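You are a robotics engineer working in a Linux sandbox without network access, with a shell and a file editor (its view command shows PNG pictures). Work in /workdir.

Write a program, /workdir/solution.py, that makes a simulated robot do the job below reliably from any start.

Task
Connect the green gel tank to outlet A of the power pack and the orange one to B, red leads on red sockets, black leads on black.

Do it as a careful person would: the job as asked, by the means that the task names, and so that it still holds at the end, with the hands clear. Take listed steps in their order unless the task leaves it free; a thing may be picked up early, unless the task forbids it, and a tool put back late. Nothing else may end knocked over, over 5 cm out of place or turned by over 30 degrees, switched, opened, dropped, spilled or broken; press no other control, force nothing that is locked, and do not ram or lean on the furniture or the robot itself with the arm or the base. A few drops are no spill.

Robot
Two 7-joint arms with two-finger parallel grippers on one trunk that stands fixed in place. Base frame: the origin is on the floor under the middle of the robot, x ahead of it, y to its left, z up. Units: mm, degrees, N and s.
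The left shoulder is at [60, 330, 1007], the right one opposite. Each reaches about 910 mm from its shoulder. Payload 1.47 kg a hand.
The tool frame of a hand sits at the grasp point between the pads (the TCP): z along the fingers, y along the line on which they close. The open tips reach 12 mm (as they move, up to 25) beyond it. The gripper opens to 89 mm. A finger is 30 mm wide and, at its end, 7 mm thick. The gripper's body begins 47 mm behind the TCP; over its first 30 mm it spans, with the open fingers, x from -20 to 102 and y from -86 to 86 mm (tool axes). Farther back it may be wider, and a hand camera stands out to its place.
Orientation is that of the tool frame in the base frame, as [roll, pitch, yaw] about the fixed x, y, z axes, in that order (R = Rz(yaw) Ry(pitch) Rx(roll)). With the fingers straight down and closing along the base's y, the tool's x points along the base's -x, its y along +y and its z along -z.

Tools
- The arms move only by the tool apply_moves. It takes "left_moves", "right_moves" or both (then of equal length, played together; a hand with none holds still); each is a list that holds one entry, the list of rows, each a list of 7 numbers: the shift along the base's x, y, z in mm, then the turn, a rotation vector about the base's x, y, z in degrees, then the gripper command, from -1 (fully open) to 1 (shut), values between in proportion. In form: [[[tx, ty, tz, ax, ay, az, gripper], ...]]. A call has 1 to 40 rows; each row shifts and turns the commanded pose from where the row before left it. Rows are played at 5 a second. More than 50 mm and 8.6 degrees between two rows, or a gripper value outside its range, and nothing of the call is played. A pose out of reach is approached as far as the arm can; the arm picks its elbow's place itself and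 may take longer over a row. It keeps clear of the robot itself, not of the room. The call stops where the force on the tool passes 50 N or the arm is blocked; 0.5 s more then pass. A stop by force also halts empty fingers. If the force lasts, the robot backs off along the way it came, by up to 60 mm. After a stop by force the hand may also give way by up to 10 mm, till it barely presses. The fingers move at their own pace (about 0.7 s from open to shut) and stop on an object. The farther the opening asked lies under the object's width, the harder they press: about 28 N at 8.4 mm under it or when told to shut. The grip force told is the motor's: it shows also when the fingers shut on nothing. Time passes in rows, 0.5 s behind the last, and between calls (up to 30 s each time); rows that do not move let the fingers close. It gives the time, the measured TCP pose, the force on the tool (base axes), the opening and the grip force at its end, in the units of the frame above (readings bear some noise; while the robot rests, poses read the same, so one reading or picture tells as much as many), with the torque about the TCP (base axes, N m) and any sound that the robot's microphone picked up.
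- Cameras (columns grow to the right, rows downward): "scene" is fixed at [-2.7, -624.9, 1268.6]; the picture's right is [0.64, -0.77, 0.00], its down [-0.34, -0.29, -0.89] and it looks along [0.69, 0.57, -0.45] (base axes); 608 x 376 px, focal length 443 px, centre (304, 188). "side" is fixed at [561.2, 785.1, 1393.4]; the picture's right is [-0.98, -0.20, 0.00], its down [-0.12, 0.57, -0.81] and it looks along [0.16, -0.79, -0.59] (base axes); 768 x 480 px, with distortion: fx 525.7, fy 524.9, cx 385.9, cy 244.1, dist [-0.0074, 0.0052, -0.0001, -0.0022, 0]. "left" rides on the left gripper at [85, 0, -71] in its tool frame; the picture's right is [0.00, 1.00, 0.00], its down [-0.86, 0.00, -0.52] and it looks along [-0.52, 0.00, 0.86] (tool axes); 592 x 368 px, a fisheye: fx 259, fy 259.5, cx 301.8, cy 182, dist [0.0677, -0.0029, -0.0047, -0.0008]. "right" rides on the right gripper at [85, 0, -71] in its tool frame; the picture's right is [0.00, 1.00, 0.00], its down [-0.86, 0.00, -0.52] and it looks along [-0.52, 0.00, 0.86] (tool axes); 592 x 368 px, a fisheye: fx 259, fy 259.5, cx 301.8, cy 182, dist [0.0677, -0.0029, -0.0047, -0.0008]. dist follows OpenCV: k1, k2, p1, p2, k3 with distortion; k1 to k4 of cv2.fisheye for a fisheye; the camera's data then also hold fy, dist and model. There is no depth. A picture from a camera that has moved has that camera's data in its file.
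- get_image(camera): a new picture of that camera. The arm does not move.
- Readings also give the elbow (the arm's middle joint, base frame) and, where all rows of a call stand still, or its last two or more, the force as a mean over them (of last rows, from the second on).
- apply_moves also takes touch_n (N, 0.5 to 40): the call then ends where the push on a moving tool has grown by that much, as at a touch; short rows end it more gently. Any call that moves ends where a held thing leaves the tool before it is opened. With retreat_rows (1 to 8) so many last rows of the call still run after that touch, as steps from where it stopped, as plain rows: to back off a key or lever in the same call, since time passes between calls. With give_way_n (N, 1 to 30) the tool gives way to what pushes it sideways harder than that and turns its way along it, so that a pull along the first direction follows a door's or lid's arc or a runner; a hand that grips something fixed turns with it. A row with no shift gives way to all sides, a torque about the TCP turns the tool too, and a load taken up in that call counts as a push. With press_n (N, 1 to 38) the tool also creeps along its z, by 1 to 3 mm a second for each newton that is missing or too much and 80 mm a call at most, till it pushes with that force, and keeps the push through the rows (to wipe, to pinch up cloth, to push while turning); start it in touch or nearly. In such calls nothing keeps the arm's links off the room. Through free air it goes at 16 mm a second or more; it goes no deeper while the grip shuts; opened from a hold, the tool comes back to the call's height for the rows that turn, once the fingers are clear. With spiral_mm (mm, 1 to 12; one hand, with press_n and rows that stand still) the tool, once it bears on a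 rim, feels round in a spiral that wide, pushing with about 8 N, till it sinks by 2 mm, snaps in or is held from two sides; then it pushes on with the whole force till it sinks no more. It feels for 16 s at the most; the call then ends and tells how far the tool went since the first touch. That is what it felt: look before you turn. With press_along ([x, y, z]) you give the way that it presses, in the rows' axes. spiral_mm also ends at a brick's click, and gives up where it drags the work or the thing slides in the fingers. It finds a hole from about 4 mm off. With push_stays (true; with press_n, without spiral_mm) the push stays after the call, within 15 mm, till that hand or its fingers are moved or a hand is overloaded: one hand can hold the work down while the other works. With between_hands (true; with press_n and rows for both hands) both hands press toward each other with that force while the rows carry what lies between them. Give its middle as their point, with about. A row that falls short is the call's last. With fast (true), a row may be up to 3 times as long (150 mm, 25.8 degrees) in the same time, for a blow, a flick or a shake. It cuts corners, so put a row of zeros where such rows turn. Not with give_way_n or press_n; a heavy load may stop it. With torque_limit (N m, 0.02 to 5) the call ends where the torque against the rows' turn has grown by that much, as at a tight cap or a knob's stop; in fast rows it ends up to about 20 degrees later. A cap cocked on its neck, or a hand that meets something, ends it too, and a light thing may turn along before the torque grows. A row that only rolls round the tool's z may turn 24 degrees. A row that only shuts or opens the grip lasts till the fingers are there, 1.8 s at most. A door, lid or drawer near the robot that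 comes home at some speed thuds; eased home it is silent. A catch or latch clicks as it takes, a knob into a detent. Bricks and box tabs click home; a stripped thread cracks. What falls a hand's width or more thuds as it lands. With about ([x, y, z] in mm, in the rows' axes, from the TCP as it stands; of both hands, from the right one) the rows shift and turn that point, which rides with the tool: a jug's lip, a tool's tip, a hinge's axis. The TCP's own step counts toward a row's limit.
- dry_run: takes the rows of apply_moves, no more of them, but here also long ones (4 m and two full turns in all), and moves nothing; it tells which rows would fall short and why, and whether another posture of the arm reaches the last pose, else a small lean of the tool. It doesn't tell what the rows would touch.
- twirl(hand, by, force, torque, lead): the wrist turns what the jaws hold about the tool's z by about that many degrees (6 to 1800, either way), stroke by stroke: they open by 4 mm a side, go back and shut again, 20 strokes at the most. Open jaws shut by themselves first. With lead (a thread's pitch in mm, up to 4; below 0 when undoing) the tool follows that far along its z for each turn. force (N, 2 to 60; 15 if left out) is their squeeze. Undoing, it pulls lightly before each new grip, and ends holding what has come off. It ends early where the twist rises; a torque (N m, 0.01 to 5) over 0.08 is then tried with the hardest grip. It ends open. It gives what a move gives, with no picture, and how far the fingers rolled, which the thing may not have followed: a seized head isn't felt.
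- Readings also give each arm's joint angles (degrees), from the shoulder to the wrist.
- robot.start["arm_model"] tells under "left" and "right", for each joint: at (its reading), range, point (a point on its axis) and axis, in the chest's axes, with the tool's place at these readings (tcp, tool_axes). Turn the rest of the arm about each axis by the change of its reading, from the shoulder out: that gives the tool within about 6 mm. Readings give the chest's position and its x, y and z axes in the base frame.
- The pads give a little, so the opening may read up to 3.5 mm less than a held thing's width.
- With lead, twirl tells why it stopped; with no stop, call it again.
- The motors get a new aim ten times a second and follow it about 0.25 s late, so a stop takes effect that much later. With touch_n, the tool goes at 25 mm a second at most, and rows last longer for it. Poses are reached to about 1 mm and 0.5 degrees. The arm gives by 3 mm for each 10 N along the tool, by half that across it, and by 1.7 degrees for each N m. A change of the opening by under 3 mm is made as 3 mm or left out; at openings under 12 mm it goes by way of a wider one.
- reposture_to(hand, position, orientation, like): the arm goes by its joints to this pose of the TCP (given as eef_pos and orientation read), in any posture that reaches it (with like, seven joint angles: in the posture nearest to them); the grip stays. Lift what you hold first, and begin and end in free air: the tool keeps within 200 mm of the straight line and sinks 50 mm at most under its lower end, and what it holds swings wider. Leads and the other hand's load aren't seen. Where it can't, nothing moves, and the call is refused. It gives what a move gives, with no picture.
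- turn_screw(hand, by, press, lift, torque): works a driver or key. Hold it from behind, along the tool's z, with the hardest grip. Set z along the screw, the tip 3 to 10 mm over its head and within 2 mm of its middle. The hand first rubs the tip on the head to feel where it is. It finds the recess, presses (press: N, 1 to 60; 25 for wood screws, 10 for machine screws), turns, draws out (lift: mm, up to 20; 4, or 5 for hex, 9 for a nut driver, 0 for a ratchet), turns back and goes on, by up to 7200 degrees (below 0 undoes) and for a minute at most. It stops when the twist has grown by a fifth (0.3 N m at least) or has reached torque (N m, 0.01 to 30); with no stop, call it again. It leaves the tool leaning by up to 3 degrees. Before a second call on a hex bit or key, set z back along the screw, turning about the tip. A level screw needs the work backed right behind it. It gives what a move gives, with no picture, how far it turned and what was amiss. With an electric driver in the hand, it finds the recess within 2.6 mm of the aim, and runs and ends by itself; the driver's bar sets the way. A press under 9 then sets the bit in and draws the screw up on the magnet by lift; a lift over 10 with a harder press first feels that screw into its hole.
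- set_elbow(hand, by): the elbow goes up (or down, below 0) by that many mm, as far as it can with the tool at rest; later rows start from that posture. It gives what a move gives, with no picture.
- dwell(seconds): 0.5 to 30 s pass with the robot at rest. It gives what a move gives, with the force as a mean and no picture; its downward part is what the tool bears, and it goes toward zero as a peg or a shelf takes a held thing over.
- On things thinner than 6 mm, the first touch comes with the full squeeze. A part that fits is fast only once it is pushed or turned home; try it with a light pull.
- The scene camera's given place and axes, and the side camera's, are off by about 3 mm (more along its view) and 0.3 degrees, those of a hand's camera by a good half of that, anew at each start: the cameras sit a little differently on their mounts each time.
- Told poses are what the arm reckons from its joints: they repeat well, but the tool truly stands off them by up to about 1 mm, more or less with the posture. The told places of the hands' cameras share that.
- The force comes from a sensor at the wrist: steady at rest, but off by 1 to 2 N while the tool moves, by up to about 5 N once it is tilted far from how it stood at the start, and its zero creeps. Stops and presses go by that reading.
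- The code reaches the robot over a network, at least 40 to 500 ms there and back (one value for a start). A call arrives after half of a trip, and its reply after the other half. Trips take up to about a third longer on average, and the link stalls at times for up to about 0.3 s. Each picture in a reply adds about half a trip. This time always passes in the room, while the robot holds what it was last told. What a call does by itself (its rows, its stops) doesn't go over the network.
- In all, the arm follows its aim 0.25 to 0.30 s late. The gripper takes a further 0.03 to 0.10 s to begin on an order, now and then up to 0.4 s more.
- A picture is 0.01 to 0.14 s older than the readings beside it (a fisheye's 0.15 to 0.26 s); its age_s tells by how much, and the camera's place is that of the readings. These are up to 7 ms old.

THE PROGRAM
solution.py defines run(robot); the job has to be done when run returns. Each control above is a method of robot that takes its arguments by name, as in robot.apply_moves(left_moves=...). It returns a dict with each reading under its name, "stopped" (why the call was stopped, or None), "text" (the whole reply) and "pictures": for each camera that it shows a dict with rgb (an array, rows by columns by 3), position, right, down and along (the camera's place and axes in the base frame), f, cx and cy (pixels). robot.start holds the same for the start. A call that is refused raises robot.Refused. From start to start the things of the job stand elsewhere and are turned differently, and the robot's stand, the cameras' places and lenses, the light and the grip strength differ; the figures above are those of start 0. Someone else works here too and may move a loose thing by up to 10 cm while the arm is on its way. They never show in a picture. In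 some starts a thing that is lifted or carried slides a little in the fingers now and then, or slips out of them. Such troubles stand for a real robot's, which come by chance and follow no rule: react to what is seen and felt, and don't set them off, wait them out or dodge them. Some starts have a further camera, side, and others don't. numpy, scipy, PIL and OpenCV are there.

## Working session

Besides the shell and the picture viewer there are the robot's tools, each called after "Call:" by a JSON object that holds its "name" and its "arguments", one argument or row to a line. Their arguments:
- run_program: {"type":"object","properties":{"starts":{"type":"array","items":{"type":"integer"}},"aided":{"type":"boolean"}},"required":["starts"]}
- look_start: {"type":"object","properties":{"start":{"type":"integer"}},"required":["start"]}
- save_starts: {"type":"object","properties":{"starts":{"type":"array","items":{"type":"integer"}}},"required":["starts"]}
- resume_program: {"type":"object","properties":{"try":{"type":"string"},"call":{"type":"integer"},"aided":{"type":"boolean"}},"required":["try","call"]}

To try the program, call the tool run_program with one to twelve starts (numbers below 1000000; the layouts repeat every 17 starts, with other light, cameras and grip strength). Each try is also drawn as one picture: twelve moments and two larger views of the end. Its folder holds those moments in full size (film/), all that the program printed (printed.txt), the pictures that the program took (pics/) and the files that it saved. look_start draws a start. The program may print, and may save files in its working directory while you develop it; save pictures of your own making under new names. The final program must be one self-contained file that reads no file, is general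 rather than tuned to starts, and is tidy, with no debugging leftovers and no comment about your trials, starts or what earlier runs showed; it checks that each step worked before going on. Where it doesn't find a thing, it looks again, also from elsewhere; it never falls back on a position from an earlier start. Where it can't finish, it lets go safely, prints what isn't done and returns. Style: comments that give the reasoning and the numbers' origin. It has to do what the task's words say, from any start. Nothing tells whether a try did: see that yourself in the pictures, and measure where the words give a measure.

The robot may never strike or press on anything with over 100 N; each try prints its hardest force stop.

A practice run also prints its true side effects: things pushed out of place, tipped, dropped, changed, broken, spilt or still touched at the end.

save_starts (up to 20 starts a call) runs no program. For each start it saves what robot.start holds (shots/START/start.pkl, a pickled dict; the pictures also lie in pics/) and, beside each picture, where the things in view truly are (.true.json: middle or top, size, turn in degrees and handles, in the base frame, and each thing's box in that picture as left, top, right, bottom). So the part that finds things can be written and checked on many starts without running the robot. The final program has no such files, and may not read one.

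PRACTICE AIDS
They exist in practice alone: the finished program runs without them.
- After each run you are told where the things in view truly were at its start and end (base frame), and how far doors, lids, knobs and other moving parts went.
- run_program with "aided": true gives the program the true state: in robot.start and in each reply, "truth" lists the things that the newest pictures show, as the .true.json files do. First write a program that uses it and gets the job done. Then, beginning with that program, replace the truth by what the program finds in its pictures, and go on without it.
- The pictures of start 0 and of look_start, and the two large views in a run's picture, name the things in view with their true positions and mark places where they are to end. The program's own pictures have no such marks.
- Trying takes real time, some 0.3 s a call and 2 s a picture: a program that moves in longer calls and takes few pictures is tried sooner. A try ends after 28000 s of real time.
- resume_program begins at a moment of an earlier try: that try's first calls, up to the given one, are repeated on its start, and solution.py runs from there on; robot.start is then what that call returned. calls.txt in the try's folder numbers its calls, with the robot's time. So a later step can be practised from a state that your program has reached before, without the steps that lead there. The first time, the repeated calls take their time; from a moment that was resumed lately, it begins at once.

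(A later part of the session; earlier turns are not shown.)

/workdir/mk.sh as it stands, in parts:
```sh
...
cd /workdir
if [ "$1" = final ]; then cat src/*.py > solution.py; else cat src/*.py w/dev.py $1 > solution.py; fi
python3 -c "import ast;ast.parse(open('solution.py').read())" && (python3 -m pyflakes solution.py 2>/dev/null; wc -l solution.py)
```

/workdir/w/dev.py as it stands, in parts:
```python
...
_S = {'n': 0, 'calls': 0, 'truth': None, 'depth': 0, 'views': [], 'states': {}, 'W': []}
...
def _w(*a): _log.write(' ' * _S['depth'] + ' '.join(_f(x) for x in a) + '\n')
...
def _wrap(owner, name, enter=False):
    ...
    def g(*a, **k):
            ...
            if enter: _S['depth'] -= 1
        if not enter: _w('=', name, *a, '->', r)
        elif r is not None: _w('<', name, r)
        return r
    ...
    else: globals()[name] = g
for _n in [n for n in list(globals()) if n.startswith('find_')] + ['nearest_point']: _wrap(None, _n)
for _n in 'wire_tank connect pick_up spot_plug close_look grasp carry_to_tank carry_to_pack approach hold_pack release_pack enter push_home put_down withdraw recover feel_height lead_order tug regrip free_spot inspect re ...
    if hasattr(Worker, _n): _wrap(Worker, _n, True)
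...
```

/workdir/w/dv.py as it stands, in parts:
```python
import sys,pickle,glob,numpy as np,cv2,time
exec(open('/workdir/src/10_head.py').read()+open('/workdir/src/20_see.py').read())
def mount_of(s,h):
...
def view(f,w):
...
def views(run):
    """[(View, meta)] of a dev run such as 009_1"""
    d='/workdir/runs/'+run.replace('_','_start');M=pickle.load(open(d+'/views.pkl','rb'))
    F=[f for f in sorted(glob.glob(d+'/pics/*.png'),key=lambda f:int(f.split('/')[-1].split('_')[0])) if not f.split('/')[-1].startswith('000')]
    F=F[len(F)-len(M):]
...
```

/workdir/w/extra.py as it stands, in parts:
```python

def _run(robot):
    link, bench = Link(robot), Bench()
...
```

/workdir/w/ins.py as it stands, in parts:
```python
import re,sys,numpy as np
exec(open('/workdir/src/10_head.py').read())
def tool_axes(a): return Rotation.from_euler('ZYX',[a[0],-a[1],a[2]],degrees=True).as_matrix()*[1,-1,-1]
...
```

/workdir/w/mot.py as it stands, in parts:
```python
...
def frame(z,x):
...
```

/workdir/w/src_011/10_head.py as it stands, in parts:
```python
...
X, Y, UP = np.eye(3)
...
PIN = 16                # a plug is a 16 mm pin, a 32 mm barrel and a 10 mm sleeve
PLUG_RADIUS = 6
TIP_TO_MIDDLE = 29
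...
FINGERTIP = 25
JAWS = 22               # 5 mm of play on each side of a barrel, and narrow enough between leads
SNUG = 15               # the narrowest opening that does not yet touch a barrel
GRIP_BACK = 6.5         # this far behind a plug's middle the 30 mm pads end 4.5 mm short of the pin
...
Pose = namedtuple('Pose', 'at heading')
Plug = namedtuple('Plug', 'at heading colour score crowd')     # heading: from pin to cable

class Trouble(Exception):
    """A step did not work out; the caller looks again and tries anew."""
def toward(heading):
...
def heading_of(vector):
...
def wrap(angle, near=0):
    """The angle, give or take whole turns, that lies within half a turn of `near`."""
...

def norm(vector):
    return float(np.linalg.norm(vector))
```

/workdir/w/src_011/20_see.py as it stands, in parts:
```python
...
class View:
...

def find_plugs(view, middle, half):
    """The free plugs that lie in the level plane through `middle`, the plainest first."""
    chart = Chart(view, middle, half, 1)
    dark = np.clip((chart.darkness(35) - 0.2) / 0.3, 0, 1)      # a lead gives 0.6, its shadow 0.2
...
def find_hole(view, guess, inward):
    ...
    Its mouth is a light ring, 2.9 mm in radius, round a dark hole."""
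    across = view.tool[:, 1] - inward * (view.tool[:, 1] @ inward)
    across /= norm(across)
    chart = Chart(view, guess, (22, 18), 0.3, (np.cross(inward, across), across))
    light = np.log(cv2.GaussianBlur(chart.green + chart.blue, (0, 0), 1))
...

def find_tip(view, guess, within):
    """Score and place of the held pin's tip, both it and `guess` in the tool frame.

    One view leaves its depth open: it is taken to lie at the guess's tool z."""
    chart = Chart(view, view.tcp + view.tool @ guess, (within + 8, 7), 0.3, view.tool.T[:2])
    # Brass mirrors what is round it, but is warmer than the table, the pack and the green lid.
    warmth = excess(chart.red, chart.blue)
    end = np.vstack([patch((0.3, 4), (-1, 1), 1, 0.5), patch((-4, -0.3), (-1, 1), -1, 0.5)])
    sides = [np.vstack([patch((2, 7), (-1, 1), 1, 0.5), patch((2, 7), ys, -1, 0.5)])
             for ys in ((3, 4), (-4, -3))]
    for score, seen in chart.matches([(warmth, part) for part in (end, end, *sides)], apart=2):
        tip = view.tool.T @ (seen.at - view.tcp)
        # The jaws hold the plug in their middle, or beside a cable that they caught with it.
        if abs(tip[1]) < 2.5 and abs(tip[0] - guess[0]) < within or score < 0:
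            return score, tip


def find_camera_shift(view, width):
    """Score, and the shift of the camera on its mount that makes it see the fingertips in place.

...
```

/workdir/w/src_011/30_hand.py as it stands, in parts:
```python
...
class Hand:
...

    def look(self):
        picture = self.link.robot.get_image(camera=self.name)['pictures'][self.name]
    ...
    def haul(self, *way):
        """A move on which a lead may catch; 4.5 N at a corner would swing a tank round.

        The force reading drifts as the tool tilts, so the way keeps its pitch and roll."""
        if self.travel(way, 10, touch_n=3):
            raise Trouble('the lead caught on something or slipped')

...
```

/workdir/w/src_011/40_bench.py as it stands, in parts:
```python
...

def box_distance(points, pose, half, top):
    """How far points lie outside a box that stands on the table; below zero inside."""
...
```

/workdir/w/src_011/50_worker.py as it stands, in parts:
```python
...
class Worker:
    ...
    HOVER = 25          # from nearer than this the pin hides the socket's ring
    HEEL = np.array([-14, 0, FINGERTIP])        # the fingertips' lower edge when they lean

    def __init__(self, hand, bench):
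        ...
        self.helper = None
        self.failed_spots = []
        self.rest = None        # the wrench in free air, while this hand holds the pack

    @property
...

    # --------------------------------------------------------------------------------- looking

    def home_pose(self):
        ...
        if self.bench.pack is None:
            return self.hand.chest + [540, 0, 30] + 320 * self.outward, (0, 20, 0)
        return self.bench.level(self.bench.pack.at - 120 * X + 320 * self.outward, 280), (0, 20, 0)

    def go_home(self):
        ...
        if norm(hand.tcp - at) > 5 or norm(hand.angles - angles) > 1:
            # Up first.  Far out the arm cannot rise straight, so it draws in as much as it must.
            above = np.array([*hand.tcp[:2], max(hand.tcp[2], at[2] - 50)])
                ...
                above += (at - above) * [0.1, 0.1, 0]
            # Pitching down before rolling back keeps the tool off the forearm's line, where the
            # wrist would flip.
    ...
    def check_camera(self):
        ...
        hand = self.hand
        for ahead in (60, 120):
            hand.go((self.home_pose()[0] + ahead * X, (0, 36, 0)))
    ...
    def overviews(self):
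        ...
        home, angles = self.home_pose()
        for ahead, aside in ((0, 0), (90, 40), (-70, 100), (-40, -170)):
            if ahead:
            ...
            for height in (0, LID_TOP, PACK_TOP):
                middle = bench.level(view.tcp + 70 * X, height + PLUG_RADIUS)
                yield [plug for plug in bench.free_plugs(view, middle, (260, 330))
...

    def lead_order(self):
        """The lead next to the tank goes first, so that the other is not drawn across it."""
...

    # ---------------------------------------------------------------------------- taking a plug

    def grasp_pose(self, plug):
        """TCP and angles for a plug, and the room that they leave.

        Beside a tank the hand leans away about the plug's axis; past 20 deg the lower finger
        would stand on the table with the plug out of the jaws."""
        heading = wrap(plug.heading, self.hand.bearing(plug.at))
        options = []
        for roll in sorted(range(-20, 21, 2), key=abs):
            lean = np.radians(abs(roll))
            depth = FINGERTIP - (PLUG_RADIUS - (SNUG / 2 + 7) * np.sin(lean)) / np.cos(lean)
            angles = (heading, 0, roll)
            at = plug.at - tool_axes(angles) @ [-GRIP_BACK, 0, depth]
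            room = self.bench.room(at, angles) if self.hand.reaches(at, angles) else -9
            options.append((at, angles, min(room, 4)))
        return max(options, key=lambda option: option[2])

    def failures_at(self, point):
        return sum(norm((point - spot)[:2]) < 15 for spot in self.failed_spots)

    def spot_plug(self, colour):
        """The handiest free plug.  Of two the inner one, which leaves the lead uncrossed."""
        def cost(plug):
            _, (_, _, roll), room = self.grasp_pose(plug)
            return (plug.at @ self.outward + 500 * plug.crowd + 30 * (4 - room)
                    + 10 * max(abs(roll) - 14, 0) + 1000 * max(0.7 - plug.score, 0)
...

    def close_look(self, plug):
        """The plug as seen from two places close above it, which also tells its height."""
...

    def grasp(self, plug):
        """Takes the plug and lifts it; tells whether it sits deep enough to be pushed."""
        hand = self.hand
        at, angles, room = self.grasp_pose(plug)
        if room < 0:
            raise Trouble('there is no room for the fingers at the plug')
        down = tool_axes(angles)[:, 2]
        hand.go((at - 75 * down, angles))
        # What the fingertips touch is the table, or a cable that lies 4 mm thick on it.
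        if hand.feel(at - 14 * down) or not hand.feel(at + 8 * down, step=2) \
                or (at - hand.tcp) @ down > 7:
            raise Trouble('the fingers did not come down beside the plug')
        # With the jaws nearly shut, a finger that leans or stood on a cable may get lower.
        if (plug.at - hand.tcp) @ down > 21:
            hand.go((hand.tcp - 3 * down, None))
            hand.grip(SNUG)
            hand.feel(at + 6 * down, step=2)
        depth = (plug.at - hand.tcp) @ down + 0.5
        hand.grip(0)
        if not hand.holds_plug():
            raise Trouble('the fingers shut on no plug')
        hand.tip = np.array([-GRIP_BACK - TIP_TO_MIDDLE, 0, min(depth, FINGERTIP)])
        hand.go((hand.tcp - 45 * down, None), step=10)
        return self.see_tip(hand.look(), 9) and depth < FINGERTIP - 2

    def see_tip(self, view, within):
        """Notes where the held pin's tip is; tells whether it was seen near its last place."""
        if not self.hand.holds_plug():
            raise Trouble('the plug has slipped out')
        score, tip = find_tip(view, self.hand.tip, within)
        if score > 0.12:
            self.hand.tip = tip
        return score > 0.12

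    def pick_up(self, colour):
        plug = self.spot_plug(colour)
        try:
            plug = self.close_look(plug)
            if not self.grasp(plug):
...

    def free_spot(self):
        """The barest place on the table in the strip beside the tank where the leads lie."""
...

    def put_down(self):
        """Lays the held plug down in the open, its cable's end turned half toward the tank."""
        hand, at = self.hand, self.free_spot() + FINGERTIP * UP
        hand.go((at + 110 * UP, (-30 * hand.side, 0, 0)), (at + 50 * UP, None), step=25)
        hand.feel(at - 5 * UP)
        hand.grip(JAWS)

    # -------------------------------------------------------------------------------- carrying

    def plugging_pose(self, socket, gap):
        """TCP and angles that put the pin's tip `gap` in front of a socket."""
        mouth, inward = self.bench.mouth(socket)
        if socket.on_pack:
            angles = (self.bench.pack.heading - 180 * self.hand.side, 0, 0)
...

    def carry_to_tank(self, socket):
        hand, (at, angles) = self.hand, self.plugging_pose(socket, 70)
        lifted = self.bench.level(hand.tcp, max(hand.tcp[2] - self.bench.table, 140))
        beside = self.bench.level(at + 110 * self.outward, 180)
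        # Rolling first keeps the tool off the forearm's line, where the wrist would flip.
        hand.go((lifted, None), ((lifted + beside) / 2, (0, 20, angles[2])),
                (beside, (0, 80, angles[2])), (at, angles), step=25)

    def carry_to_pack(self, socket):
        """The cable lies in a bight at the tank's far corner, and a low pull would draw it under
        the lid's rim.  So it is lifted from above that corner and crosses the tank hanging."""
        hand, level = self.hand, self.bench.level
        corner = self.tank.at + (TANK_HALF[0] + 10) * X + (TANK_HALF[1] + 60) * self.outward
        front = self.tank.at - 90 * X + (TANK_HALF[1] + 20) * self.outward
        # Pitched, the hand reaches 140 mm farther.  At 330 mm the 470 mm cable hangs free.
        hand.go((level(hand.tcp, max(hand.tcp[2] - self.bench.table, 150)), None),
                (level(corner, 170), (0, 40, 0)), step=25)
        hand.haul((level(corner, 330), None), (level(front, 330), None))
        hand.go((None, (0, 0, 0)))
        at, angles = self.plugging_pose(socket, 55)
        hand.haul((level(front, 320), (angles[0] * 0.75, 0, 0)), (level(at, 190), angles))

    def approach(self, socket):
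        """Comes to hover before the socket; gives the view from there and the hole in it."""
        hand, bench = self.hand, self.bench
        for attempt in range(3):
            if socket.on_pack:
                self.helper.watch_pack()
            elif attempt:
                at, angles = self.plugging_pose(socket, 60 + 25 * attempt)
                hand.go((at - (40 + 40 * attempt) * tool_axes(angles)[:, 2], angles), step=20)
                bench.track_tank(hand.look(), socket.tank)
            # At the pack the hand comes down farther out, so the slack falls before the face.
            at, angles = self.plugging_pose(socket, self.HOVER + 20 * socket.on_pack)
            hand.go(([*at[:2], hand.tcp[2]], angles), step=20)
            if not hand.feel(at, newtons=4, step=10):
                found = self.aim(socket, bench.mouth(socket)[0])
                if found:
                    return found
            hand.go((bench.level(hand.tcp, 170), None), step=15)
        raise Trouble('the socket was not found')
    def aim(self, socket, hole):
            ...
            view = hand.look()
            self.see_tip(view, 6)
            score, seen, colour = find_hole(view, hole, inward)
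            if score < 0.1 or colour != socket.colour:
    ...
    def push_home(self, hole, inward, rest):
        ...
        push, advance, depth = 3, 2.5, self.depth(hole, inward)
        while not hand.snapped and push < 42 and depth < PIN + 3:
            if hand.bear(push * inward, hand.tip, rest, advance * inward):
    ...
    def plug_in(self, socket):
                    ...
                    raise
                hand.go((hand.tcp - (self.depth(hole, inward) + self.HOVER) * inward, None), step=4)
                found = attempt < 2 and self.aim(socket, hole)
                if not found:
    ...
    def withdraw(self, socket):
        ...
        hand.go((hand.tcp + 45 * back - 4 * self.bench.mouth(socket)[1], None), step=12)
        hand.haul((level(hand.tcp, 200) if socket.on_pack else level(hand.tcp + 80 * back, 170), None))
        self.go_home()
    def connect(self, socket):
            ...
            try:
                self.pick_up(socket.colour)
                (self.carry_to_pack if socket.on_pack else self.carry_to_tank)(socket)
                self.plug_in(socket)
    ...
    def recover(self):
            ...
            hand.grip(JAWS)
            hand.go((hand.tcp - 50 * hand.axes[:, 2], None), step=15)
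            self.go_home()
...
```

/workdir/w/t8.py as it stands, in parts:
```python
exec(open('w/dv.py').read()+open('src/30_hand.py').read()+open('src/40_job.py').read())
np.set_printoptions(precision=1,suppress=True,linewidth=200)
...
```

View /workdir/w/m.png

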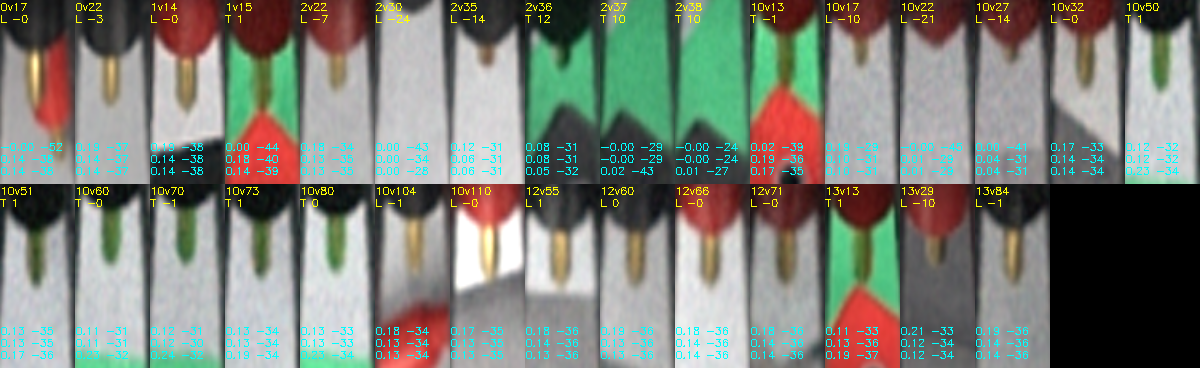

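```bash
cd /workdir && python3 - <<'E'
s=open('src/20_see.py').read()
a=s.index('def find_tip'); b=s.index('def find_camera_shift')
s=s[:a]+'''def find_tip(view, guess, within):
    """Score and place of the held pin's tip, both it and `guess` in the tool frame.

    One view leaves its depth open: it is taken to lie at the guess's tool z.  The barrel hides all
    but 11 mm of the pin, and 0.7 mm more for each degree that the plug is askew.  Asking for 7 mm
    thus also turns down a plug that is over 6 deg askew, which would jam in a socket."""
    chart = Chart(view, view.tcp + view.tool @ guess, (within + 8, 7), 0.3, view.tool.T[:2])
    brass = excess(np.minimum(chart.red, chart.green), chart.blue)
    end = np.vstack([patch((0.3, 4), (-1, 1), 1, 0.5), patch((-4, -0.3), (-1, 1), -1, 0.5)])
    sides = [np.vstack([patch(xs, (-1, 1), 1, 0.5), patch(xs, ys, -1, 0.5)])
             for xs in ((2, 5), (6, 7)) for ys in ((3, 4), (-4, -3))]
    for score, seen in chart.matches([(brass, part) for part in [end] * 4 + sides], apart=2):
        tip = view.tool.T @ (seen.at - view.tcp)
        # The jaws hold the plug in their middle, or beside a cable that they caught with it.
        if abs(tip[1]) < 2.5 and abs(tip[0] - guess[0]) < within or score < 0:
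            return score, tip


'''+s[b:]
open('src/20_see.py','w').write(s)
E
cat > w/tip3.py <<'E'
import sys; sys.path.insert(0,'/workdir/w')
from dv import *
rows=[]
for r in sys.argv[1:]:
    get,M=views(r)
    for m in M:
        if not 8.5<m['width']<15.5 or m['tip'] is None: continue
        v,_=get(m['n'])
        P=[t for t in m['truth'] if 'plug' in t['name']]
        t=min(P,key=lambda t:norm(t['centre']-v.tcp)); c=v.tool.T@(t['centre']-v.tcp)
        if norm(c)>40: continue
        rel=t['tilt']-np.degrees(np.arccos(np.clip(v.tool[2,0],-1,1)))
        kind='T' if v.tool[2,0]>.9 else 'P' if v.tool[0,0]<-.9 else 'H' if v.tcp[2]>900 else 'L'
        s,tip=find_tip(v,np.array([-35.5,0,c[2]]),9)
        rows.append((r[4:],m['n'],kind,round(rel),round(s,2),round(tip[0]-c[0]+29,1)))
for k in 'LTP':
    R=[x for x in rows if x[2]==k and abs(x[3])<4]; print(k,len(R),np.percentile([x[4] for x in R],[0,5,10,50]),np.percentile([x[5] for x in R],[0,10,50,90,100]))
print([x for x in rows if (abs(x[3])>=4 or x[4]<.1) and x[2]!='H'])
E
python3 w/tip3.py 011_0 011_1 011_2 011_10 011_12 011_13
```

```text
L 57 [0.13  0.138 0.14  0.15 ] [-1.9  -1.38  0.2   1.9   2.2 ]
T 53 [0.11  0.126 0.13  0.18 ] [-2.8  -1.16  2.4   3.68  4.4 ]
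P 19 [0.15 0.15 0.15 0.17] [-4.   -2.42 -1.    0.12  1.4 ]
[('2', 22, 'L', -7, 0.12, np.float64(4.5)), ('2', 24, 'P', -5, 0.17, np.float64(0.4)), ('2', 30, 'L', -24, 0.0, np.float64(1.1)), ('2', 35, 'L', -14, 0.04, np.float64(9.1)), ('2', 36, 'T', 12, 0.02, np.float64(-2.5)), ('2', 37, 'T', 10, 0.01, np.float64(-20.6)), ('2', 38, 'T', 10, 0.01, np.float64(-20.1)), ('2', 62, 'P', 4, 0.2, np.float64(-3.3)), ('10', 17, 'L', -10, 0.03, np.float64(7.0)), ('10', 22, 'L', -21, 0.0, np.float64(-5.7)), ('10', 27, 'L', -14, 0.03, np.float64(8.9)), ('12', 62, 'P', 4, 0.17, np.float64(-6.8)), ('13', 29, 'L', -10, 0.1, np.float64(5.4)), ('13', 31, 'P', -11, 0.15, np.float64(3.0)), ('13', 32, 'P', -8, 0.14, np.float64(3.0)), ('13', 33, 'P', -8, 0.15, np.float64(2.7)), ('13', 34, 'P', -9, 0.16, np.float64(3.6)), ('13', 39, 'L', -5, 0.15, np.float64(2.4)), ('13', 41, 'P', -5, 0.18, np.float64(1.0))]
```

```bash
cd /workdir && python3 - <<'E'
s=open('src/20_see.py').read()
a=s.index('def find_tip'); b=s.index('def find_camera_shift')
s=s[:a]+'''def find_tip(view, guess, within):
    """Score and place of the held pin's tip, both it and `guess` in the tool frame, and how long
    a piece of the pin shows before the barrel.

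    One view leaves its depth open: it is taken to lie at the guess's tool z."""
    chart = Chart(view, view.tcp + view.tool @ guess, (within + 15, 7), 0.3, view.tool.T[:2])
    brass = excess(np.minimum(chart.red, chart.green), chart.blue)
    end = np.vstack([patch((0.3, 4), (-1, 1), 1, 0.5), patch((-4, -0.3), (-1, 1), -1, 0.5)])
    sides = [np.vstack([patch((1.5, 5), (-1, 1), 1, 0.5), patch((1.5, 5), ys, -1, 0.5)])
             for ys in ((3, 4), (-4, -3))]
    for score, seen in chart.matches([(brass, part) for part in (end, end, *sides)], apart=2):
        tip = view.tool.T @ (seen.at - view.tcp)
        # The jaws hold the plug in their middle, or beside a cable that they caught with it.
        if abs(tip[1]) < 2.5 and abs(tip[0] - guess[0]) < within or score < 0:
            break
    along = [chart.read(brass, patch((x, x), (-1, 1), 1, 0.5), seen) for x in np.arange(1.5, 15, 0.25)]
    return score, tip, 1.5 + 0.25 * np.sum(np.minimum.accumulate(along) > np.median(along[:10]) / 2)


'''+s[b:]
open('src/20_see.py','w').write(s)
s=open('w/tip3.py').read()
s=s.replace('s,tip=find','s,tip,L=find').replace("round(tip[0]-c[0]+29,1)))","float(round(tip[0]-c[0]+29,1)),float(L)))")
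s=s.replace("np.percentile([x[5] for x in R],[0,10,50,90,100]))","np.percentile([x[5] for x in R],[0,10,50,90,100]),np.percentile([x[6] for x in R],[0,5,10,50,90,100]))").replace("x[4]<.1)","x[4]<.1 or x[6]<8)")
open('w/tip3.py','w').write(s)
E
python3 w/tip3.py 011_0 011_1 011_2 011_10 011_12 011_13
```

```text
L 57 [0.13  0.138 0.14  0.15 ] [-1.7  -1.04  0.4   2.2   2.7 ] [ 8.25  8.9   9.    9.75 10.5  11.5 ]
T 53 [0.11  0.126 0.13  0.18 ] [-2.6  -0.82  2.8   4.18  5.4 ] [ 6.5   7.05  7.55  9.5  11.2  12.5 ]
P 19 [0.15 0.15 0.15 0.17] [-3.5  -2.06 -1.    0.32  1.5 ] [ 9.25  9.7   9.95 10.75 12.   12.  ]
[('0', 13, 'T', 0, 0.25, 1.5, 7.5), ('1', 26, 'T', 1, 0.24, 5.4, 6.5), ('2', 22, 'L', -7, 0.13, 5.3, 6.75), ('2', 24, 'P', -5, 0.18, 0.4, 10.0), ('2', 30, 'L', -24, 0.0, 10.7, 1.5), ('2', 35, 'L', -14, 0.07, 8.8, 5.0), ('2', 36, 'T', 12, 0.01, -0.0, 1.5), ('2', 37, 'T', 10, 0.01, -18.3, 1.5), ('2', 38, 'T', 10, 0.01, -19.5, 1.5), ('2', 62, 'P', 4, 0.2, -2.0, 11.5), ('10', 17, 'L', -10, 0.01, -5.8, 1.5), ('10', 22, 'L', -21, 0.01, -4.3, 2.5), ('10', 27, 'L', -14, 0.05, 8.7, 1.5), ('10', 60, 'T', 0, 0.11, 4.8, 6.75), ('10', 61, 'T', 0, 0.15, 3.9, 7.5), ('10', 63, 'T', 0, 0.15, 3.4, 7.75), ('10', 70, 'T', -1, 0.12, 4.8, 6.75), ('10', 90, 'T', 0, 0.15, 4.4, 7.75), ('12', 26, 'T', 0, 0.25, 3.2, 7.75), ('12', 62, 'P', 4, 0.17, -5.5, 12.0), ('13', 29, 'L', -10, 0.13, 6.8, 5.75), ('13', 31, 'P', -11, 0.17, 3.1, 7.25), ('13', 32, 'P', -8, 0.01, -11.7, 1.5), ('13', 33, 'P', -8, -0.0, -8.2, 1.75), ('13', 34, 'P', -9, 0.03, 0.6, 11.25), ('13', 39, 'L', -5, 0.15, 3.1, 7.75), ('13', 41, 'P', -5, 0.19, 1.0, 9.0), ('13', 48, 'T', 0, 0.24, 1.5, 7.25)]
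```

```bash
cd /workdir && cat > w/push.py <<'E'
import re,sys,numpy as np
def vec(s): return np.array([float(x) for x in s.split()])
for r in sys.argv[1:]:
    L=open('/workdir/runs/'+r.replace('_','_start')+'/log.txt').read().split('\n')
    for i,l in enumerate(L):
        if '> push_home' in l:
            a=re.findall(r'\[([^\]]*)\]',l);inw=vec(a[1]);rest=vec(a[2])[:3];seq=[]
            for m in L[i+1:]:
                if '< push' in m or '!!' in m: break
                b=re.findall(r'\[([^\]]*)\]',m)
                if ' m' in m: seq.append((vec(b[0])@inw,(rest-vec(b[1]))@inw,'snap' in m))
            k=[j for j,s in enumerate(seq) if s[2]]
            if not k: print(r,'FAIL');continue
            d0=seq[k[0]][0]-16
            print(r[4:],'T' if abs(inw[2])>.5 else 'P',' '.join('%.0f:%.0f'%(s[0]-d0,s[1]) for s in seq[:k[0]+1]))
E
python3 w/push.py 011_0 011_1 011_2 011_10 011_12 011_13
```

```text
0 T 5:5 6:6 9:7 10:12 11:14 11:16 12:19 16:18
0 P 8:4 10:4 10:9 10:8 10:11 12:15 13:17 16:13
0 T 11:7 12:9 13:9 16:9
0 P 8:2 10:4 11:6 12:8 14:7 16:13
0 T 5:6 8:4 10:8 11:11 11:10 12:15 12:17 16:15
0 P 9:3 10:3 12:7 12:7 13:11 16:9
0 T 8:2 10:3 11:7 12:8 14:7 16:11
0 P 7:7 7:7 10:6 12:13 12:14 13:20 16:16
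1 T 9:2 12:4 12:6 13:6 16:7
1 P 5:5 6:6 9:6 10:11 10:10 10:16 11:20 12:22 12:25 12:26 16:23
1 T 5:6 5:7 9:7 10:13 10:14 11:15 12:19 12:22 12:23 16:22
1 P 5:7 6:8 7:6 10:12 11:16 11:16 11:19 12:22 16:20
1 T 5:6 6:8 9:4 10:10 11:12 11:15 12:17 16:18
1 P 6:3 9:4 10:8 10:6 10:12 11:12 14:16 16:16
1 T 7:6 9:6 10:8 11:11 11:10 12:15 12:19 13:19 16:17
1 P 7:3 9:4 10:7 11:8 11:10 12:14 16:13
2 T 8:5 9:6 11:10 11:11 11:16 12:18 16:15
2 P 2:8 2:7 3:12 5:12 5:16 5:16 6:20 6:26 6:27 8:26 16:22
011_2 FAIL
2 T 6:5 10:5 10:9 10:11 12:15 12:17 13:18 16:17
2 P 7:7 8:4 11:7 11:10 12:10 13:16 16:13
2 T 7:3 10:3 11:5 11:7 12:11 16:9
2 P 5:6 7:6 8:8 8:12 9:12 9:16 10:18 10:23 12:21 16:21
2 T 5:5 6:7 9:5 9:18 10:15 10:17 11:24 12:26 12:26 16:25
2 P 8:4 10:4 11:6 12:9 12:10 12:12 13:14 16:12
10 T 8:3 10:4 10:6 11:7 12:11 16:8
10 P 5:6 6:9 9:6 10:10 10:10 11:14 12:20 13:23 16:17
10 T 6:3 10:3 10:5 11:7 13:8 16:10
10 P 7:6 9:6 11:9 11:13 11:12 11:15 12:19 14:20 16:18
10 T 6:6 7:5 9:6 10:10 11:12 12:15 14:15 16:20
10 P 7:4 9:4 10:7 10:6 11:12 12:14 13:13 16:15
12 T 7:4 9:4 10:6 10:8 11:10 12:15 14:13 16:14
12 P 6:6 8:5 9:7 10:11 10:11 12:15 14:14 16:17
12 T 10:4 10:5 11:6 14:8 16:11
12 T 5:5 6:7 10:6 11:14 11:16 12:17 16:18
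12 P 5:7 5:7 8:6 9:14 9:17 9:18 10:25 11:26 12:29 16:21
12 T 5:4 7:5 9:3 11:11 11:11 11:15 12:18 12:20 16:16
12 P 7:4 8:4 9:6 10:7 11:12 11:15 12:17 14:14 16:21
13 T 6:6 6:7 10:5 12:13 12:16 12:16 13:18 16:16
011_13 FAIL
13 P -2:8 -1:8 -1:10 1:13 1:19 1:20 2:25 2:28 2:32 6:28 11:32 15:32 16:-4
13 T 9:3 11:4 12:6 12:7 16:7
13 P 5:6 8:2 10:9 11:11 11:9 14:11 16:18
13 T 5:6 6:7 9:7 11:12 11:15 11:15 12:18 16:18
13 T 5:6 7:5 9:6 10:11 10:13 11:15 12:19 16:15
13 P 6:6 6:8 9:5 11:11 12:16 12:16 12:18 16:16
```

```bash
cd /workdir && python3 - <<'E'
import re
def sub(s,a,b,n=1):
    assert s.count(a)>=1,a
    return s.replace(a,b) if n==0 else s.replace(a,b,n)
def cut(s,a,b,new):
    i=s.index(a); j=s.index(b,i); return s[:i]+new+s[j:]
# ---- head
s=open('src/10_head.py').read()
s=sub(s,"Plug = namedtuple('Plug', 'at heading colour score crowd')     # heading: from pin to cable",
"# A plug's heading runs from pin to cable, and its tilt raises the cable's end.\nPlug = namedtuple('Plug', 'at heading colour score crowd tilt', defaults=[0])")
s=sub(s,'''def norm(vector):
    return float(np.linalg.norm(vector))
''','''def norm(vector):
    return float(np.linalg.norm(vector))


def unit(vector):
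    return vector / norm(vector)
''')
open('src/10_head.py','w').write(s)
# ---- see
s=open('src/20_see.py').read()
s=sub(s,'''def find_plugs(view, middle, half):
    """The free plugs that lie in the level plane through `middle`, the plainest first."""
    chart = Chart(view, middle, half, 1)''','''def find_plugs(view, middle, half, axes=(X, Y)):
    """The free plugs that lie in a plane through `middle`, the plainest first."""
    chart = Chart(view, middle, half, 1, axes)''')
s=sub(s,"    across = view.tool[:, 1] - inward * (view.tool[:, 1] @ inward)\n    across /= norm(across)\n","    across = unit(view.tool[:, 1] - inward * (view.tool[:, 1] @ inward))\n")
s=s.rstrip('\n')+'''


def fit_plug(views, plug):
    """The plug in space, from a view from above and one from aside; None if they do not agree.

    Each view shows it best in a plane that holds its axis and faces the camera.  The axis is where
    the two planes of sight through the plug meet."""
    at, axis = plug.at, toward(plug.heading)
    for _ in range(3):
        sights, normals = [], []
        for view in views:
            axes = np.array([axis, unit(np.cross(at - view.eye, axis))])
            seen = [other for other in find_plugs(view, at, (70, 70), axes)
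                    if other.colour == plug.colour and abs(other.heading) < 50]
            if not seen:
                return None
            other = min(seen, key=lambda other: norm(other.at - at))
            sights.append((view.eye, other.at))
            normals.append(np.cross(other.at - view.eye, toward(other.heading)[:2] @ axes))
        at, miss = nearest_point(*sights)
        axis = unit(np.cross(*normals) * (np.cross(*normals) @ axis))
    if miss > 4:
        return None
    return plug._replace(at=at, heading=heading_of(axis), tilt=float(np.degrees(np.arcsin(axis[2]))))

'''
open('src/20_see.py','w').write(s)
# ---- hand
s=open('src/30_hand.py').read()
s=sub(s,'''    def look(self):''','''    def within_reach(self, at, angles):
        """The place, drawn in toward the shoulder at its height as far as the arm needs."""
        at = np.array(at, float)
        while not self.reaches(at, angles) and norm((at - self.shoulder)[:2]) > 400:
            at -= 5 * toward(self.bearing(at))
        return at

    def look(self):''')
s=sub(s,'4.5 N at a corner would swing a tank round','3.5 N at a corner would swing a tank round')
s=sub(s,'touch_n=3):\n            raise Trouble(\'the lead','touch_n=2):\n            raise Trouble(\'the lead')
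open('src/30_hand.py','w').write(s)
# ---- worker
s=open('src/50_worker.py').read()
s=sub(s,"        self.failed_spots = []\n        self.rest = None  ","        self.failed_spots = []\n        self.lane = 165         # how far beside the tank's middle plugs are laid down\n        self.rest = None  ")
s=sub(s,'''    # --------------------------------------------------------------------------------- looking
''','''    def beside(self, ahead, aside, height):
        """A place counted from the tank's middle, outward from the pack, and from the table."""
        return self.bench.level(self.tank.at + ahead * X + aside * self.outward, height)

    # --------------------------------------------------------------------------------- looking
''')
s=sub(s,"self.hand.chest + [540, 0, 30]","self.hand.chest + [540, 0, 30]")
s=sub(s,"self.bench.pack.at - 120 * X + 320 * self.outward, 280)","self.bench.pack.at - 175 * X + 320 * self.outward, 290)")
s=cut(s,"            # Up first.  Far out","            # Pitching down",'''            above = hand.within_reach([*hand.tcp[:2], max(hand.tcp[2], at[2] - 50)], hand.angles)
''')
s=sub(s,"for ahead in (60, 120):","for ahead in (115, 175):")
s=sub(s,"((0, 0), (90, 40), (-70, 100), (-40, -170))","((0, 0), (140, 40), (-30, 100), (0, -170))")
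s=sub(s,"view.tcp + 70 * X","view.tcp + 120 * X")
s=cut(s,"    def lead_order(self):","    # ---------------------------------------------------------------------------- taking",'''    def lanes(self):
        """For each colour, how much of the other lead lies in the barest lane, and where that is.

        Lanes begin where the open fingers clear the tank and end while the table surely goes on."""
        self.go_home()
        view = self.hand.look()
        self.bench.track_tank(view, self.tank_name)
        chart = Chart(view, self.beside(0, 160, 3), (130, 100), 1)
        red = cv2.dilate(np.uint8(excess(chart.red, chart.green) > 0.15), np.ones((5, 5))) > 0
        dark = chart.darkness(35) > 0.35
        plot = patch((-75, 15), (-15, 15), 1)

        def barest(other):
            clutter = cv2.GaussianBlur(np.float32(other), (0, 0), 10)
            return min((chart.read(clutter, plot, Pose(self.beside(0, aside, 3), 0))
                        + abs(aside - 165) / 3000, aside) for aside in range(125, 186, 5))

        return {'red': barest(dark & ~red), 'black': barest(dark & red)}

    def lead_order(self):
        """Red first, as its cable stays clear of the black post, unless black is in its lane."""
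        lanes = self.lanes()
        return ('black', 'red') if lanes['red'][0] > lanes['black'][0] + 0.03 else ('red', 'black')

''')
s=cut(s,"    def grasp_pose(self, plug):","    def failures_at",'''    def grasp_pose(self, plug):
        """TCP and angles for a plug, and the room that they leave.

        Beside a tank the hand leans away about the plug's axis; past 20 deg the lower finger
        would stand on the table with the plug out of the jaws."""
        heading = wrap(plug.heading, self.hand.bearing(plug.at))
        corners = [(GRIP_BACK + x, y * (SNUG / 2 + 7), FINGERTIP) for x in (-15, 15) for y in (-1, 1)]
        options = []
        for pitch in (plug.tilt, 0):
            for roll in sorted(range(-20, 21, 2), key=abs):
                angles = (heading, pitch, roll)
                axes = tool_axes(angles)
                depth = (lying_height(plug.tilt) + np.min(corners @ axes[2])) / axes[2, 2]
                at = plug.at - axes @ [-GRIP_BACK, 0, depth]
                room = self.bench.room(at, angles) if self.hand.reaches(at, angles) else -9
                options.append((at, angles, min(room, 4)))
        return max(options, key=lambda option: option[2])

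''')
s=sub(s,'"""The handiest free plug.  Of two the inner one, which leaves the lead uncrossed."""','"""The handiest free plug of this colour."""')
s=sub(s,"(plug.at @ self.outward + 500 * plug.crowd","(norm(plug.at - self.beside(0, self.lane, 0)) / 4 + 500 * plug.crowd")
s=cut(s,"    def close_look(self, plug):","    def grasp(self",'''    def view_plug(self, plug, aside, above):
        """A view from `aside` mm to the left of a plug's line."""
        hand = self.hand
        angles = (wrap(plug.heading, hand.bearing(plug.at)), 0, 0)
        at = plug.at + tool_axes(angles) @ [-25, -aside, -above]
        while self.bench.room(at, angles) < 20:
            at[2] += 10
        hand.go((hand.within_reach(at, angles), angles))
        return hand.look()

    def close_look(self, plug):
        """The plug as seen from above and from 40 deg aside, which tells its height and tilt.

        A plug lies tilted when its cable rises right behind it."""
        bench = self.bench
        for _ in range(2):
            top = self.view_plug(plug, 0, 115)
            seen = [other for other in bench.free_plugs(top, plug.at, (130, 130))
                    if other.colour == plug.colour]
            if not seen:
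                raise Trouble('the plug is not where it was seen')
            guess, plug = plug, min(seen, key=lambda other: norm(other.at - plug.at) - 20 * other.score)
            if norm(plug.at - guess.at) < 25:
                break
        # The side away from the tank and toward the robot is tried first.
        side = 1 if toward(plug.heading + 90) @ (self.outward - X) > 0 else -1
        for aside in (130 * side, -130 * side, 70 * side):
            fitted = fit_plug((top, self.view_plug(plug, aside, 95)), plug)
            if fitted and fitted.at[2] > bench.table - 3:
                # Lying on the table, it is at a height that is known better than it is seen.
                lying = bench.level(fitted.at, lying_height(fitted.tilt))
                return fitted._replace(at=top.onto(fitted.at, lying, UP)) \\
                    if fitted.at[2] < lying[2] + 5 else fitted
        raise Trouble('two views of the plug do not agree')

''')
s=cut(s,"    def grasp(self, plug):","    def pick_up",'''    def grasp(self, plug):
        """Takes the plug and lifts it; tells whether it sits deep and square enough."""
        hand = self.hand
        at, angles, room = self.grasp_pose(plug)
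        if room < 0:
            raise Trouble('there is no room for the fingers at the plug')
        along, _, down = tool_axes(angles).T
        hand.go((at - 75 * down, angles))
        # What the fingertips touch is the table, or a cable that lies 4 mm thick on it.
        if hand.feel(at - 14 * down) or hand.feel(at + 6 * down, step=2) \\
                and (at - hand.tcp) @ down > 8:
            raise Trouble('the fingers did not come down beside the plug')
        # With the jaws nearly shut, a finger that leans or stood on a cable may get lower.
        if (plug.at - hand.tcp) @ down > 21:
            hand.go((hand.tcp - 3 * down, None))
            hand.grip(SNUG)
            hand.feel(at + 6 * down, step=2)
        depth = (plug.at - hand.tcp) @ down + 0.5
        hand.grip(0)
        if not hand.holds_plug():
            raise Trouble('the fingers shut on no plug')
        hand.tip = np.array([-GRIP_BACK - TIP_TO_MIDDLE, 0, min(depth, FINGERTIP)])
        # Giving toward the cable keeps a lead that lies taut from pulling on its tank.
        hand.go((hand.tcp - 6 * down, None), (hand.tcp - 45 * down + 15 * along, None), step=10)
        # Square, a plug shows 9 to 11 mm of its pin; 7 mm at 6 deg askew, which jams in a socket.
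        return self.see_tip(hand.look(), 9) > 7.3 and depth < FINGERTIP - 1

    def see_tip(self, view, within):
        """Notes where the held pin's tip is; gives the length of pin seen, 0 for none."""
        if not self.hand.holds_plug():
            raise Trouble('the plug has slipped out')
        score, tip, length = find_tip(view, self.hand.tip, within)
        if score < 0.085:       # a pin gives 0.11 to 0.25, anything else under 0.06
            return 0
        self.hand.tip = tip
        return length

''')
s=cut(s,"    def free_spot(self):","    # -------------------------------------------------------------------------------- carrying",'''    def put_down(self):
        """Lays the held plug in the lane, pin first, so that its cable trails flat behind it."""
        hand = self.hand
        start = hand.within_reach(self.beside(80, self.lane, 50), (0, 0, 0))
        lifted = self.bench.level(hand.tcp, max(hand.tcp[2] - self.bench.table, 200))
        hand.go((hand.within_reach(lifted, hand.angles), None),
                (self.beside(0, self.lane, 200), (0, min(hand.angles[1], 20), hand.angles[2])),
                (start + 50 * UP, (0, 0, 0)), (start, None), step=25)
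        hand.feel(self.beside(-50, self.lane, 45), newtons=2, step=10)
        hand.feel(self.bench.level(hand.tcp, FINGERTIP - 5))
        hand.grip(JAWS)

''')
s=cut(s,"    def carry_to_tank(self, socket):","    def approach",'''    def carry_to_tank(self, socket):
        """Hoists the whole lead, and on the way to the post lays its other end in the lane.

        Dragged along instead, that end may land by the tank's wall or the table's edge, or under
        the other lead."""
        hand, level = self.hand, self.bench.level
        at, angles = self.plugging_pose(socket, 70)
        hoisting = (30 * hand.side, 40, 0)
        hanging = self.DROOP * toward(hoisting[0])
        # Hoisted over its bend, a lead slips out from under another and leaves that in place.
        bend = hand.tcp + 130 * toward(hand.angles[0]) - hanging
        top = hand.within_reach(level([max(bend[0], self.tank.at[0] - 60), bend[1]], self.HOIST), hoisting)
        hand.go((level(hand.tcp, max(hand.tcp[2] - self.bench.table, 140)), None),
                (level(top, 220), hoisting), step=25)
        self.peek()
        hand.haul((top, None))
        self.peek()
        hand.go((self.beside(-70, self.lane, self.HOIST) - hanging, None), step=12)
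        self.peek()
        # Rolling first keeps the tool off the forearm's line, where the wrist would flip.
        hand.go((self.beside(30, self.lane - 20, 210), (0, 20, angles[2])), step=15)
        self.peek()
        hand.go((level(at + 110 * self.outward, 180), (0, 80, angles[2])), (at, angles), step=25)

    def peek(self):
        pass

    def carry_to_pack(self, socket):
        """Lifts the lead until it hangs free, and brings it across the tank.

        Its slack lies round a corner of the tank and may catch under the lid's rim.  It comes off
        when lifted from beyond that corner, so the corners are tried in turn."""
        hand, level = self.hand, self.bench.level
        front = self.beside(-90, 75, 340)
        # Pitched, the hand reaches 140 mm farther.
        hand.go((level(hand.tcp, max(hand.tcp[2] - self.bench.table, 110)) + 30 * X, None),
                (self.beside(100, 130, 190), (0, 45, 0)), step=25)
        for ahead, aside in ((120, 130), (150, -70), (-150, 130)):
            low, high = (hand.within_reach(self.beside(ahead, aside, height), hand.angles)
                         for height in (200, 370))
            try:
                hand.haul((low, None), (high, None), (front, None))
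                break
            except Trouble:
                if not hand.holds_plug():
                    raise
                # Toward the post the cable goes slack.
                hand.go((level((3 * hand.tcp + self.tank.at) / 4, 210), None), step=15)
        else:
            raise Trouble('the lead stays caught')
        hand.go((None, (0, 0, 0)))
        at, angles = self.plugging_pose(socket, 55)
        hand.haul((front - 20 * UP, (angles[0] * 0.75, 0, 0)),
                  (hand.within_reach(level(at, 190), angles), angles))

''')
s=sub(s,"    HEEL = np","    HOIST = 480         # at this height a lead of 470 mm and two plugs just hangs free\n    DROOP = 85          # and hangs this far beyond the TCP, as the cable bends slowly\n    HEEL = np")
s=sub(s,"            self.see_tip(view, 6)\n","            if not self.see_tip(view, 8):\n                raise Trouble('the pin is not seen between the fingers')\n")
s=sub(s,"while not hand.snapped and push < 42 and depth < PIN + 3:","# The spring only begins at 10 mm; before that, a hard push means that the pin is askew.\n        while not hand.snapped and push < (42 if depth > 8.5 else 24) and depth < PIN + 3:")
s=sub(s,"                hand.go((hand.tcp - (self.depth(hole, inward) + self.HOVER) * inward, None), step=4)\n                found = attempt < 2 and","                hand.go((hand.tcp - (self.depth(hole, inward) + self.HOVER) * inward, None), step=4)\n                found = attempt < 1 and")
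s=sub(s,"        for attempt in range(3):\n            try:\n                hole, rest","        for attempt in range(2):\n            try:\n                hole, rest")
s=sub(s,"        hand.haul((level(hand.tcp, 200) if socket.on_pack else level(hand.tcp + 80 * back, 170), None))",
"        clear = level(hand.tcp, 200) if socket.on_pack else level(hand.tcp + 80 * back, 170)\n        hand.haul((hand.within_reach(clear, hand.angles), None))")
s=sub(s,"            try:\n                self.pick_up(socket.colour)","            try:\n                if not socket.on_pack:\n                    self.lane = self.lanes()[socket.colour][1]\n                self.pick_up(socket.colour)")
s=sub(s,"hand.go((hand.tcp - 50 * hand.axes[:, 2], None), step=15)","hand.go((hand.within_reach(hand.tcp - 50 * hand.axes[:, 2], hand.angles), None), step=15)")
open('src/50_worker.py','w').write(s)
s=open('src/40_bench.py').read()
s=sub(s,"def box_distance(",'''def lying_height(tilt):
    """How high a plug's middle is when it rests on its barrel's rims or on its 4 mm pin's tip."""
    sin, cos = np.sin(np.radians(tilt)), np.cos(np.radians(tilt))
    return max(ahead * sin + radius * cos
               for ahead, radius in ((TIP_TO_MIDDLE, 2), (13, PLUG_RADIUS), (-19, PLUG_RADIUS)))


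def box_distance(''')
open('src/40_bench.py','w').write(s)
s=open('w/dev.py').read()
s=s.replace("+ ['nearest_point']: _wrap(None, _n)","+ ['fit_plug']: _wrap(None, _n)").replace("lead_order tug","lanes tug")
s=s.replace("        if not enter: _w('=', name, *a, '->', r)","        if not enter:\n            if not (name == 'find_plugs' and len(a) > 3 and a[2] == (70, 70)): _w('=', name, *a, '->', r)")
open('w/dev.py','w').write(s)
E
cat > w/x1.py <<'E'

def _peek(self):
    r = self.hand.link.robot.get_image(camera='side' if 'side' in self.hand.link.robot.start['pictures'] else 'scene')
    _w('PEEK', self.hand.tcp, *[(t['name'][0], np.array(t['centre']).astype(int), int(t['yaw']), int(t['tilt'])) for t in _S['truth'] or [] if 'plug' in t['name'] and t['centre'][1] * self.hand.side > 0])
Worker.peek = _peek
def _run(robot):
    link, bench = Link(robot), Bench()
    workers = [Worker(Hand(link, name), bench) for name in ('left', 'right')]
    workers[0].helper, workers[1].helper = workers[::-1]
    get_ready(workers, bench)
    for w in workers:
        c = w.lead_order()[0]
        w.connect(Socket(w.tank_name, c, False))
        try: _w('CLOSE', w.close_look(w.spot_plug(c)))
        except Trouble: pass
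        w.go_home()
E
sed -i 's/^def _run(robot):/def _run(robot):/' w/x1.py; ./mk.sh w/x1.py; grep -n "hand.go((at + shift\|def survey" -A3 src/50_worker.py | head -20
```

```text
1333 solution.py
514:    def survey(shifts):
515-        for shift in shifts:
516-            for worker in workers:
517-                at, angles = worker.home_pose()
518:                worker.hand.go((at + shift, angles))
519-            names = bench.survey([worker.hand.look() for worker in workers])
520-            if names:
521-                for worker, name in zip(workers, names):
```

```bash
cd /workdir && sed -i "s/if not f.split('\/')\[-1\].startswith('000')\]/if not f.split('\/')[-1].startswith('000') and ('left' in f or 'right' in f)]/" w/dv.py w/vm.py && grep -c "'left' in f" w/dv.py w/vm.py
```

```text
w/dv.py:1
w/vm.py:1
```

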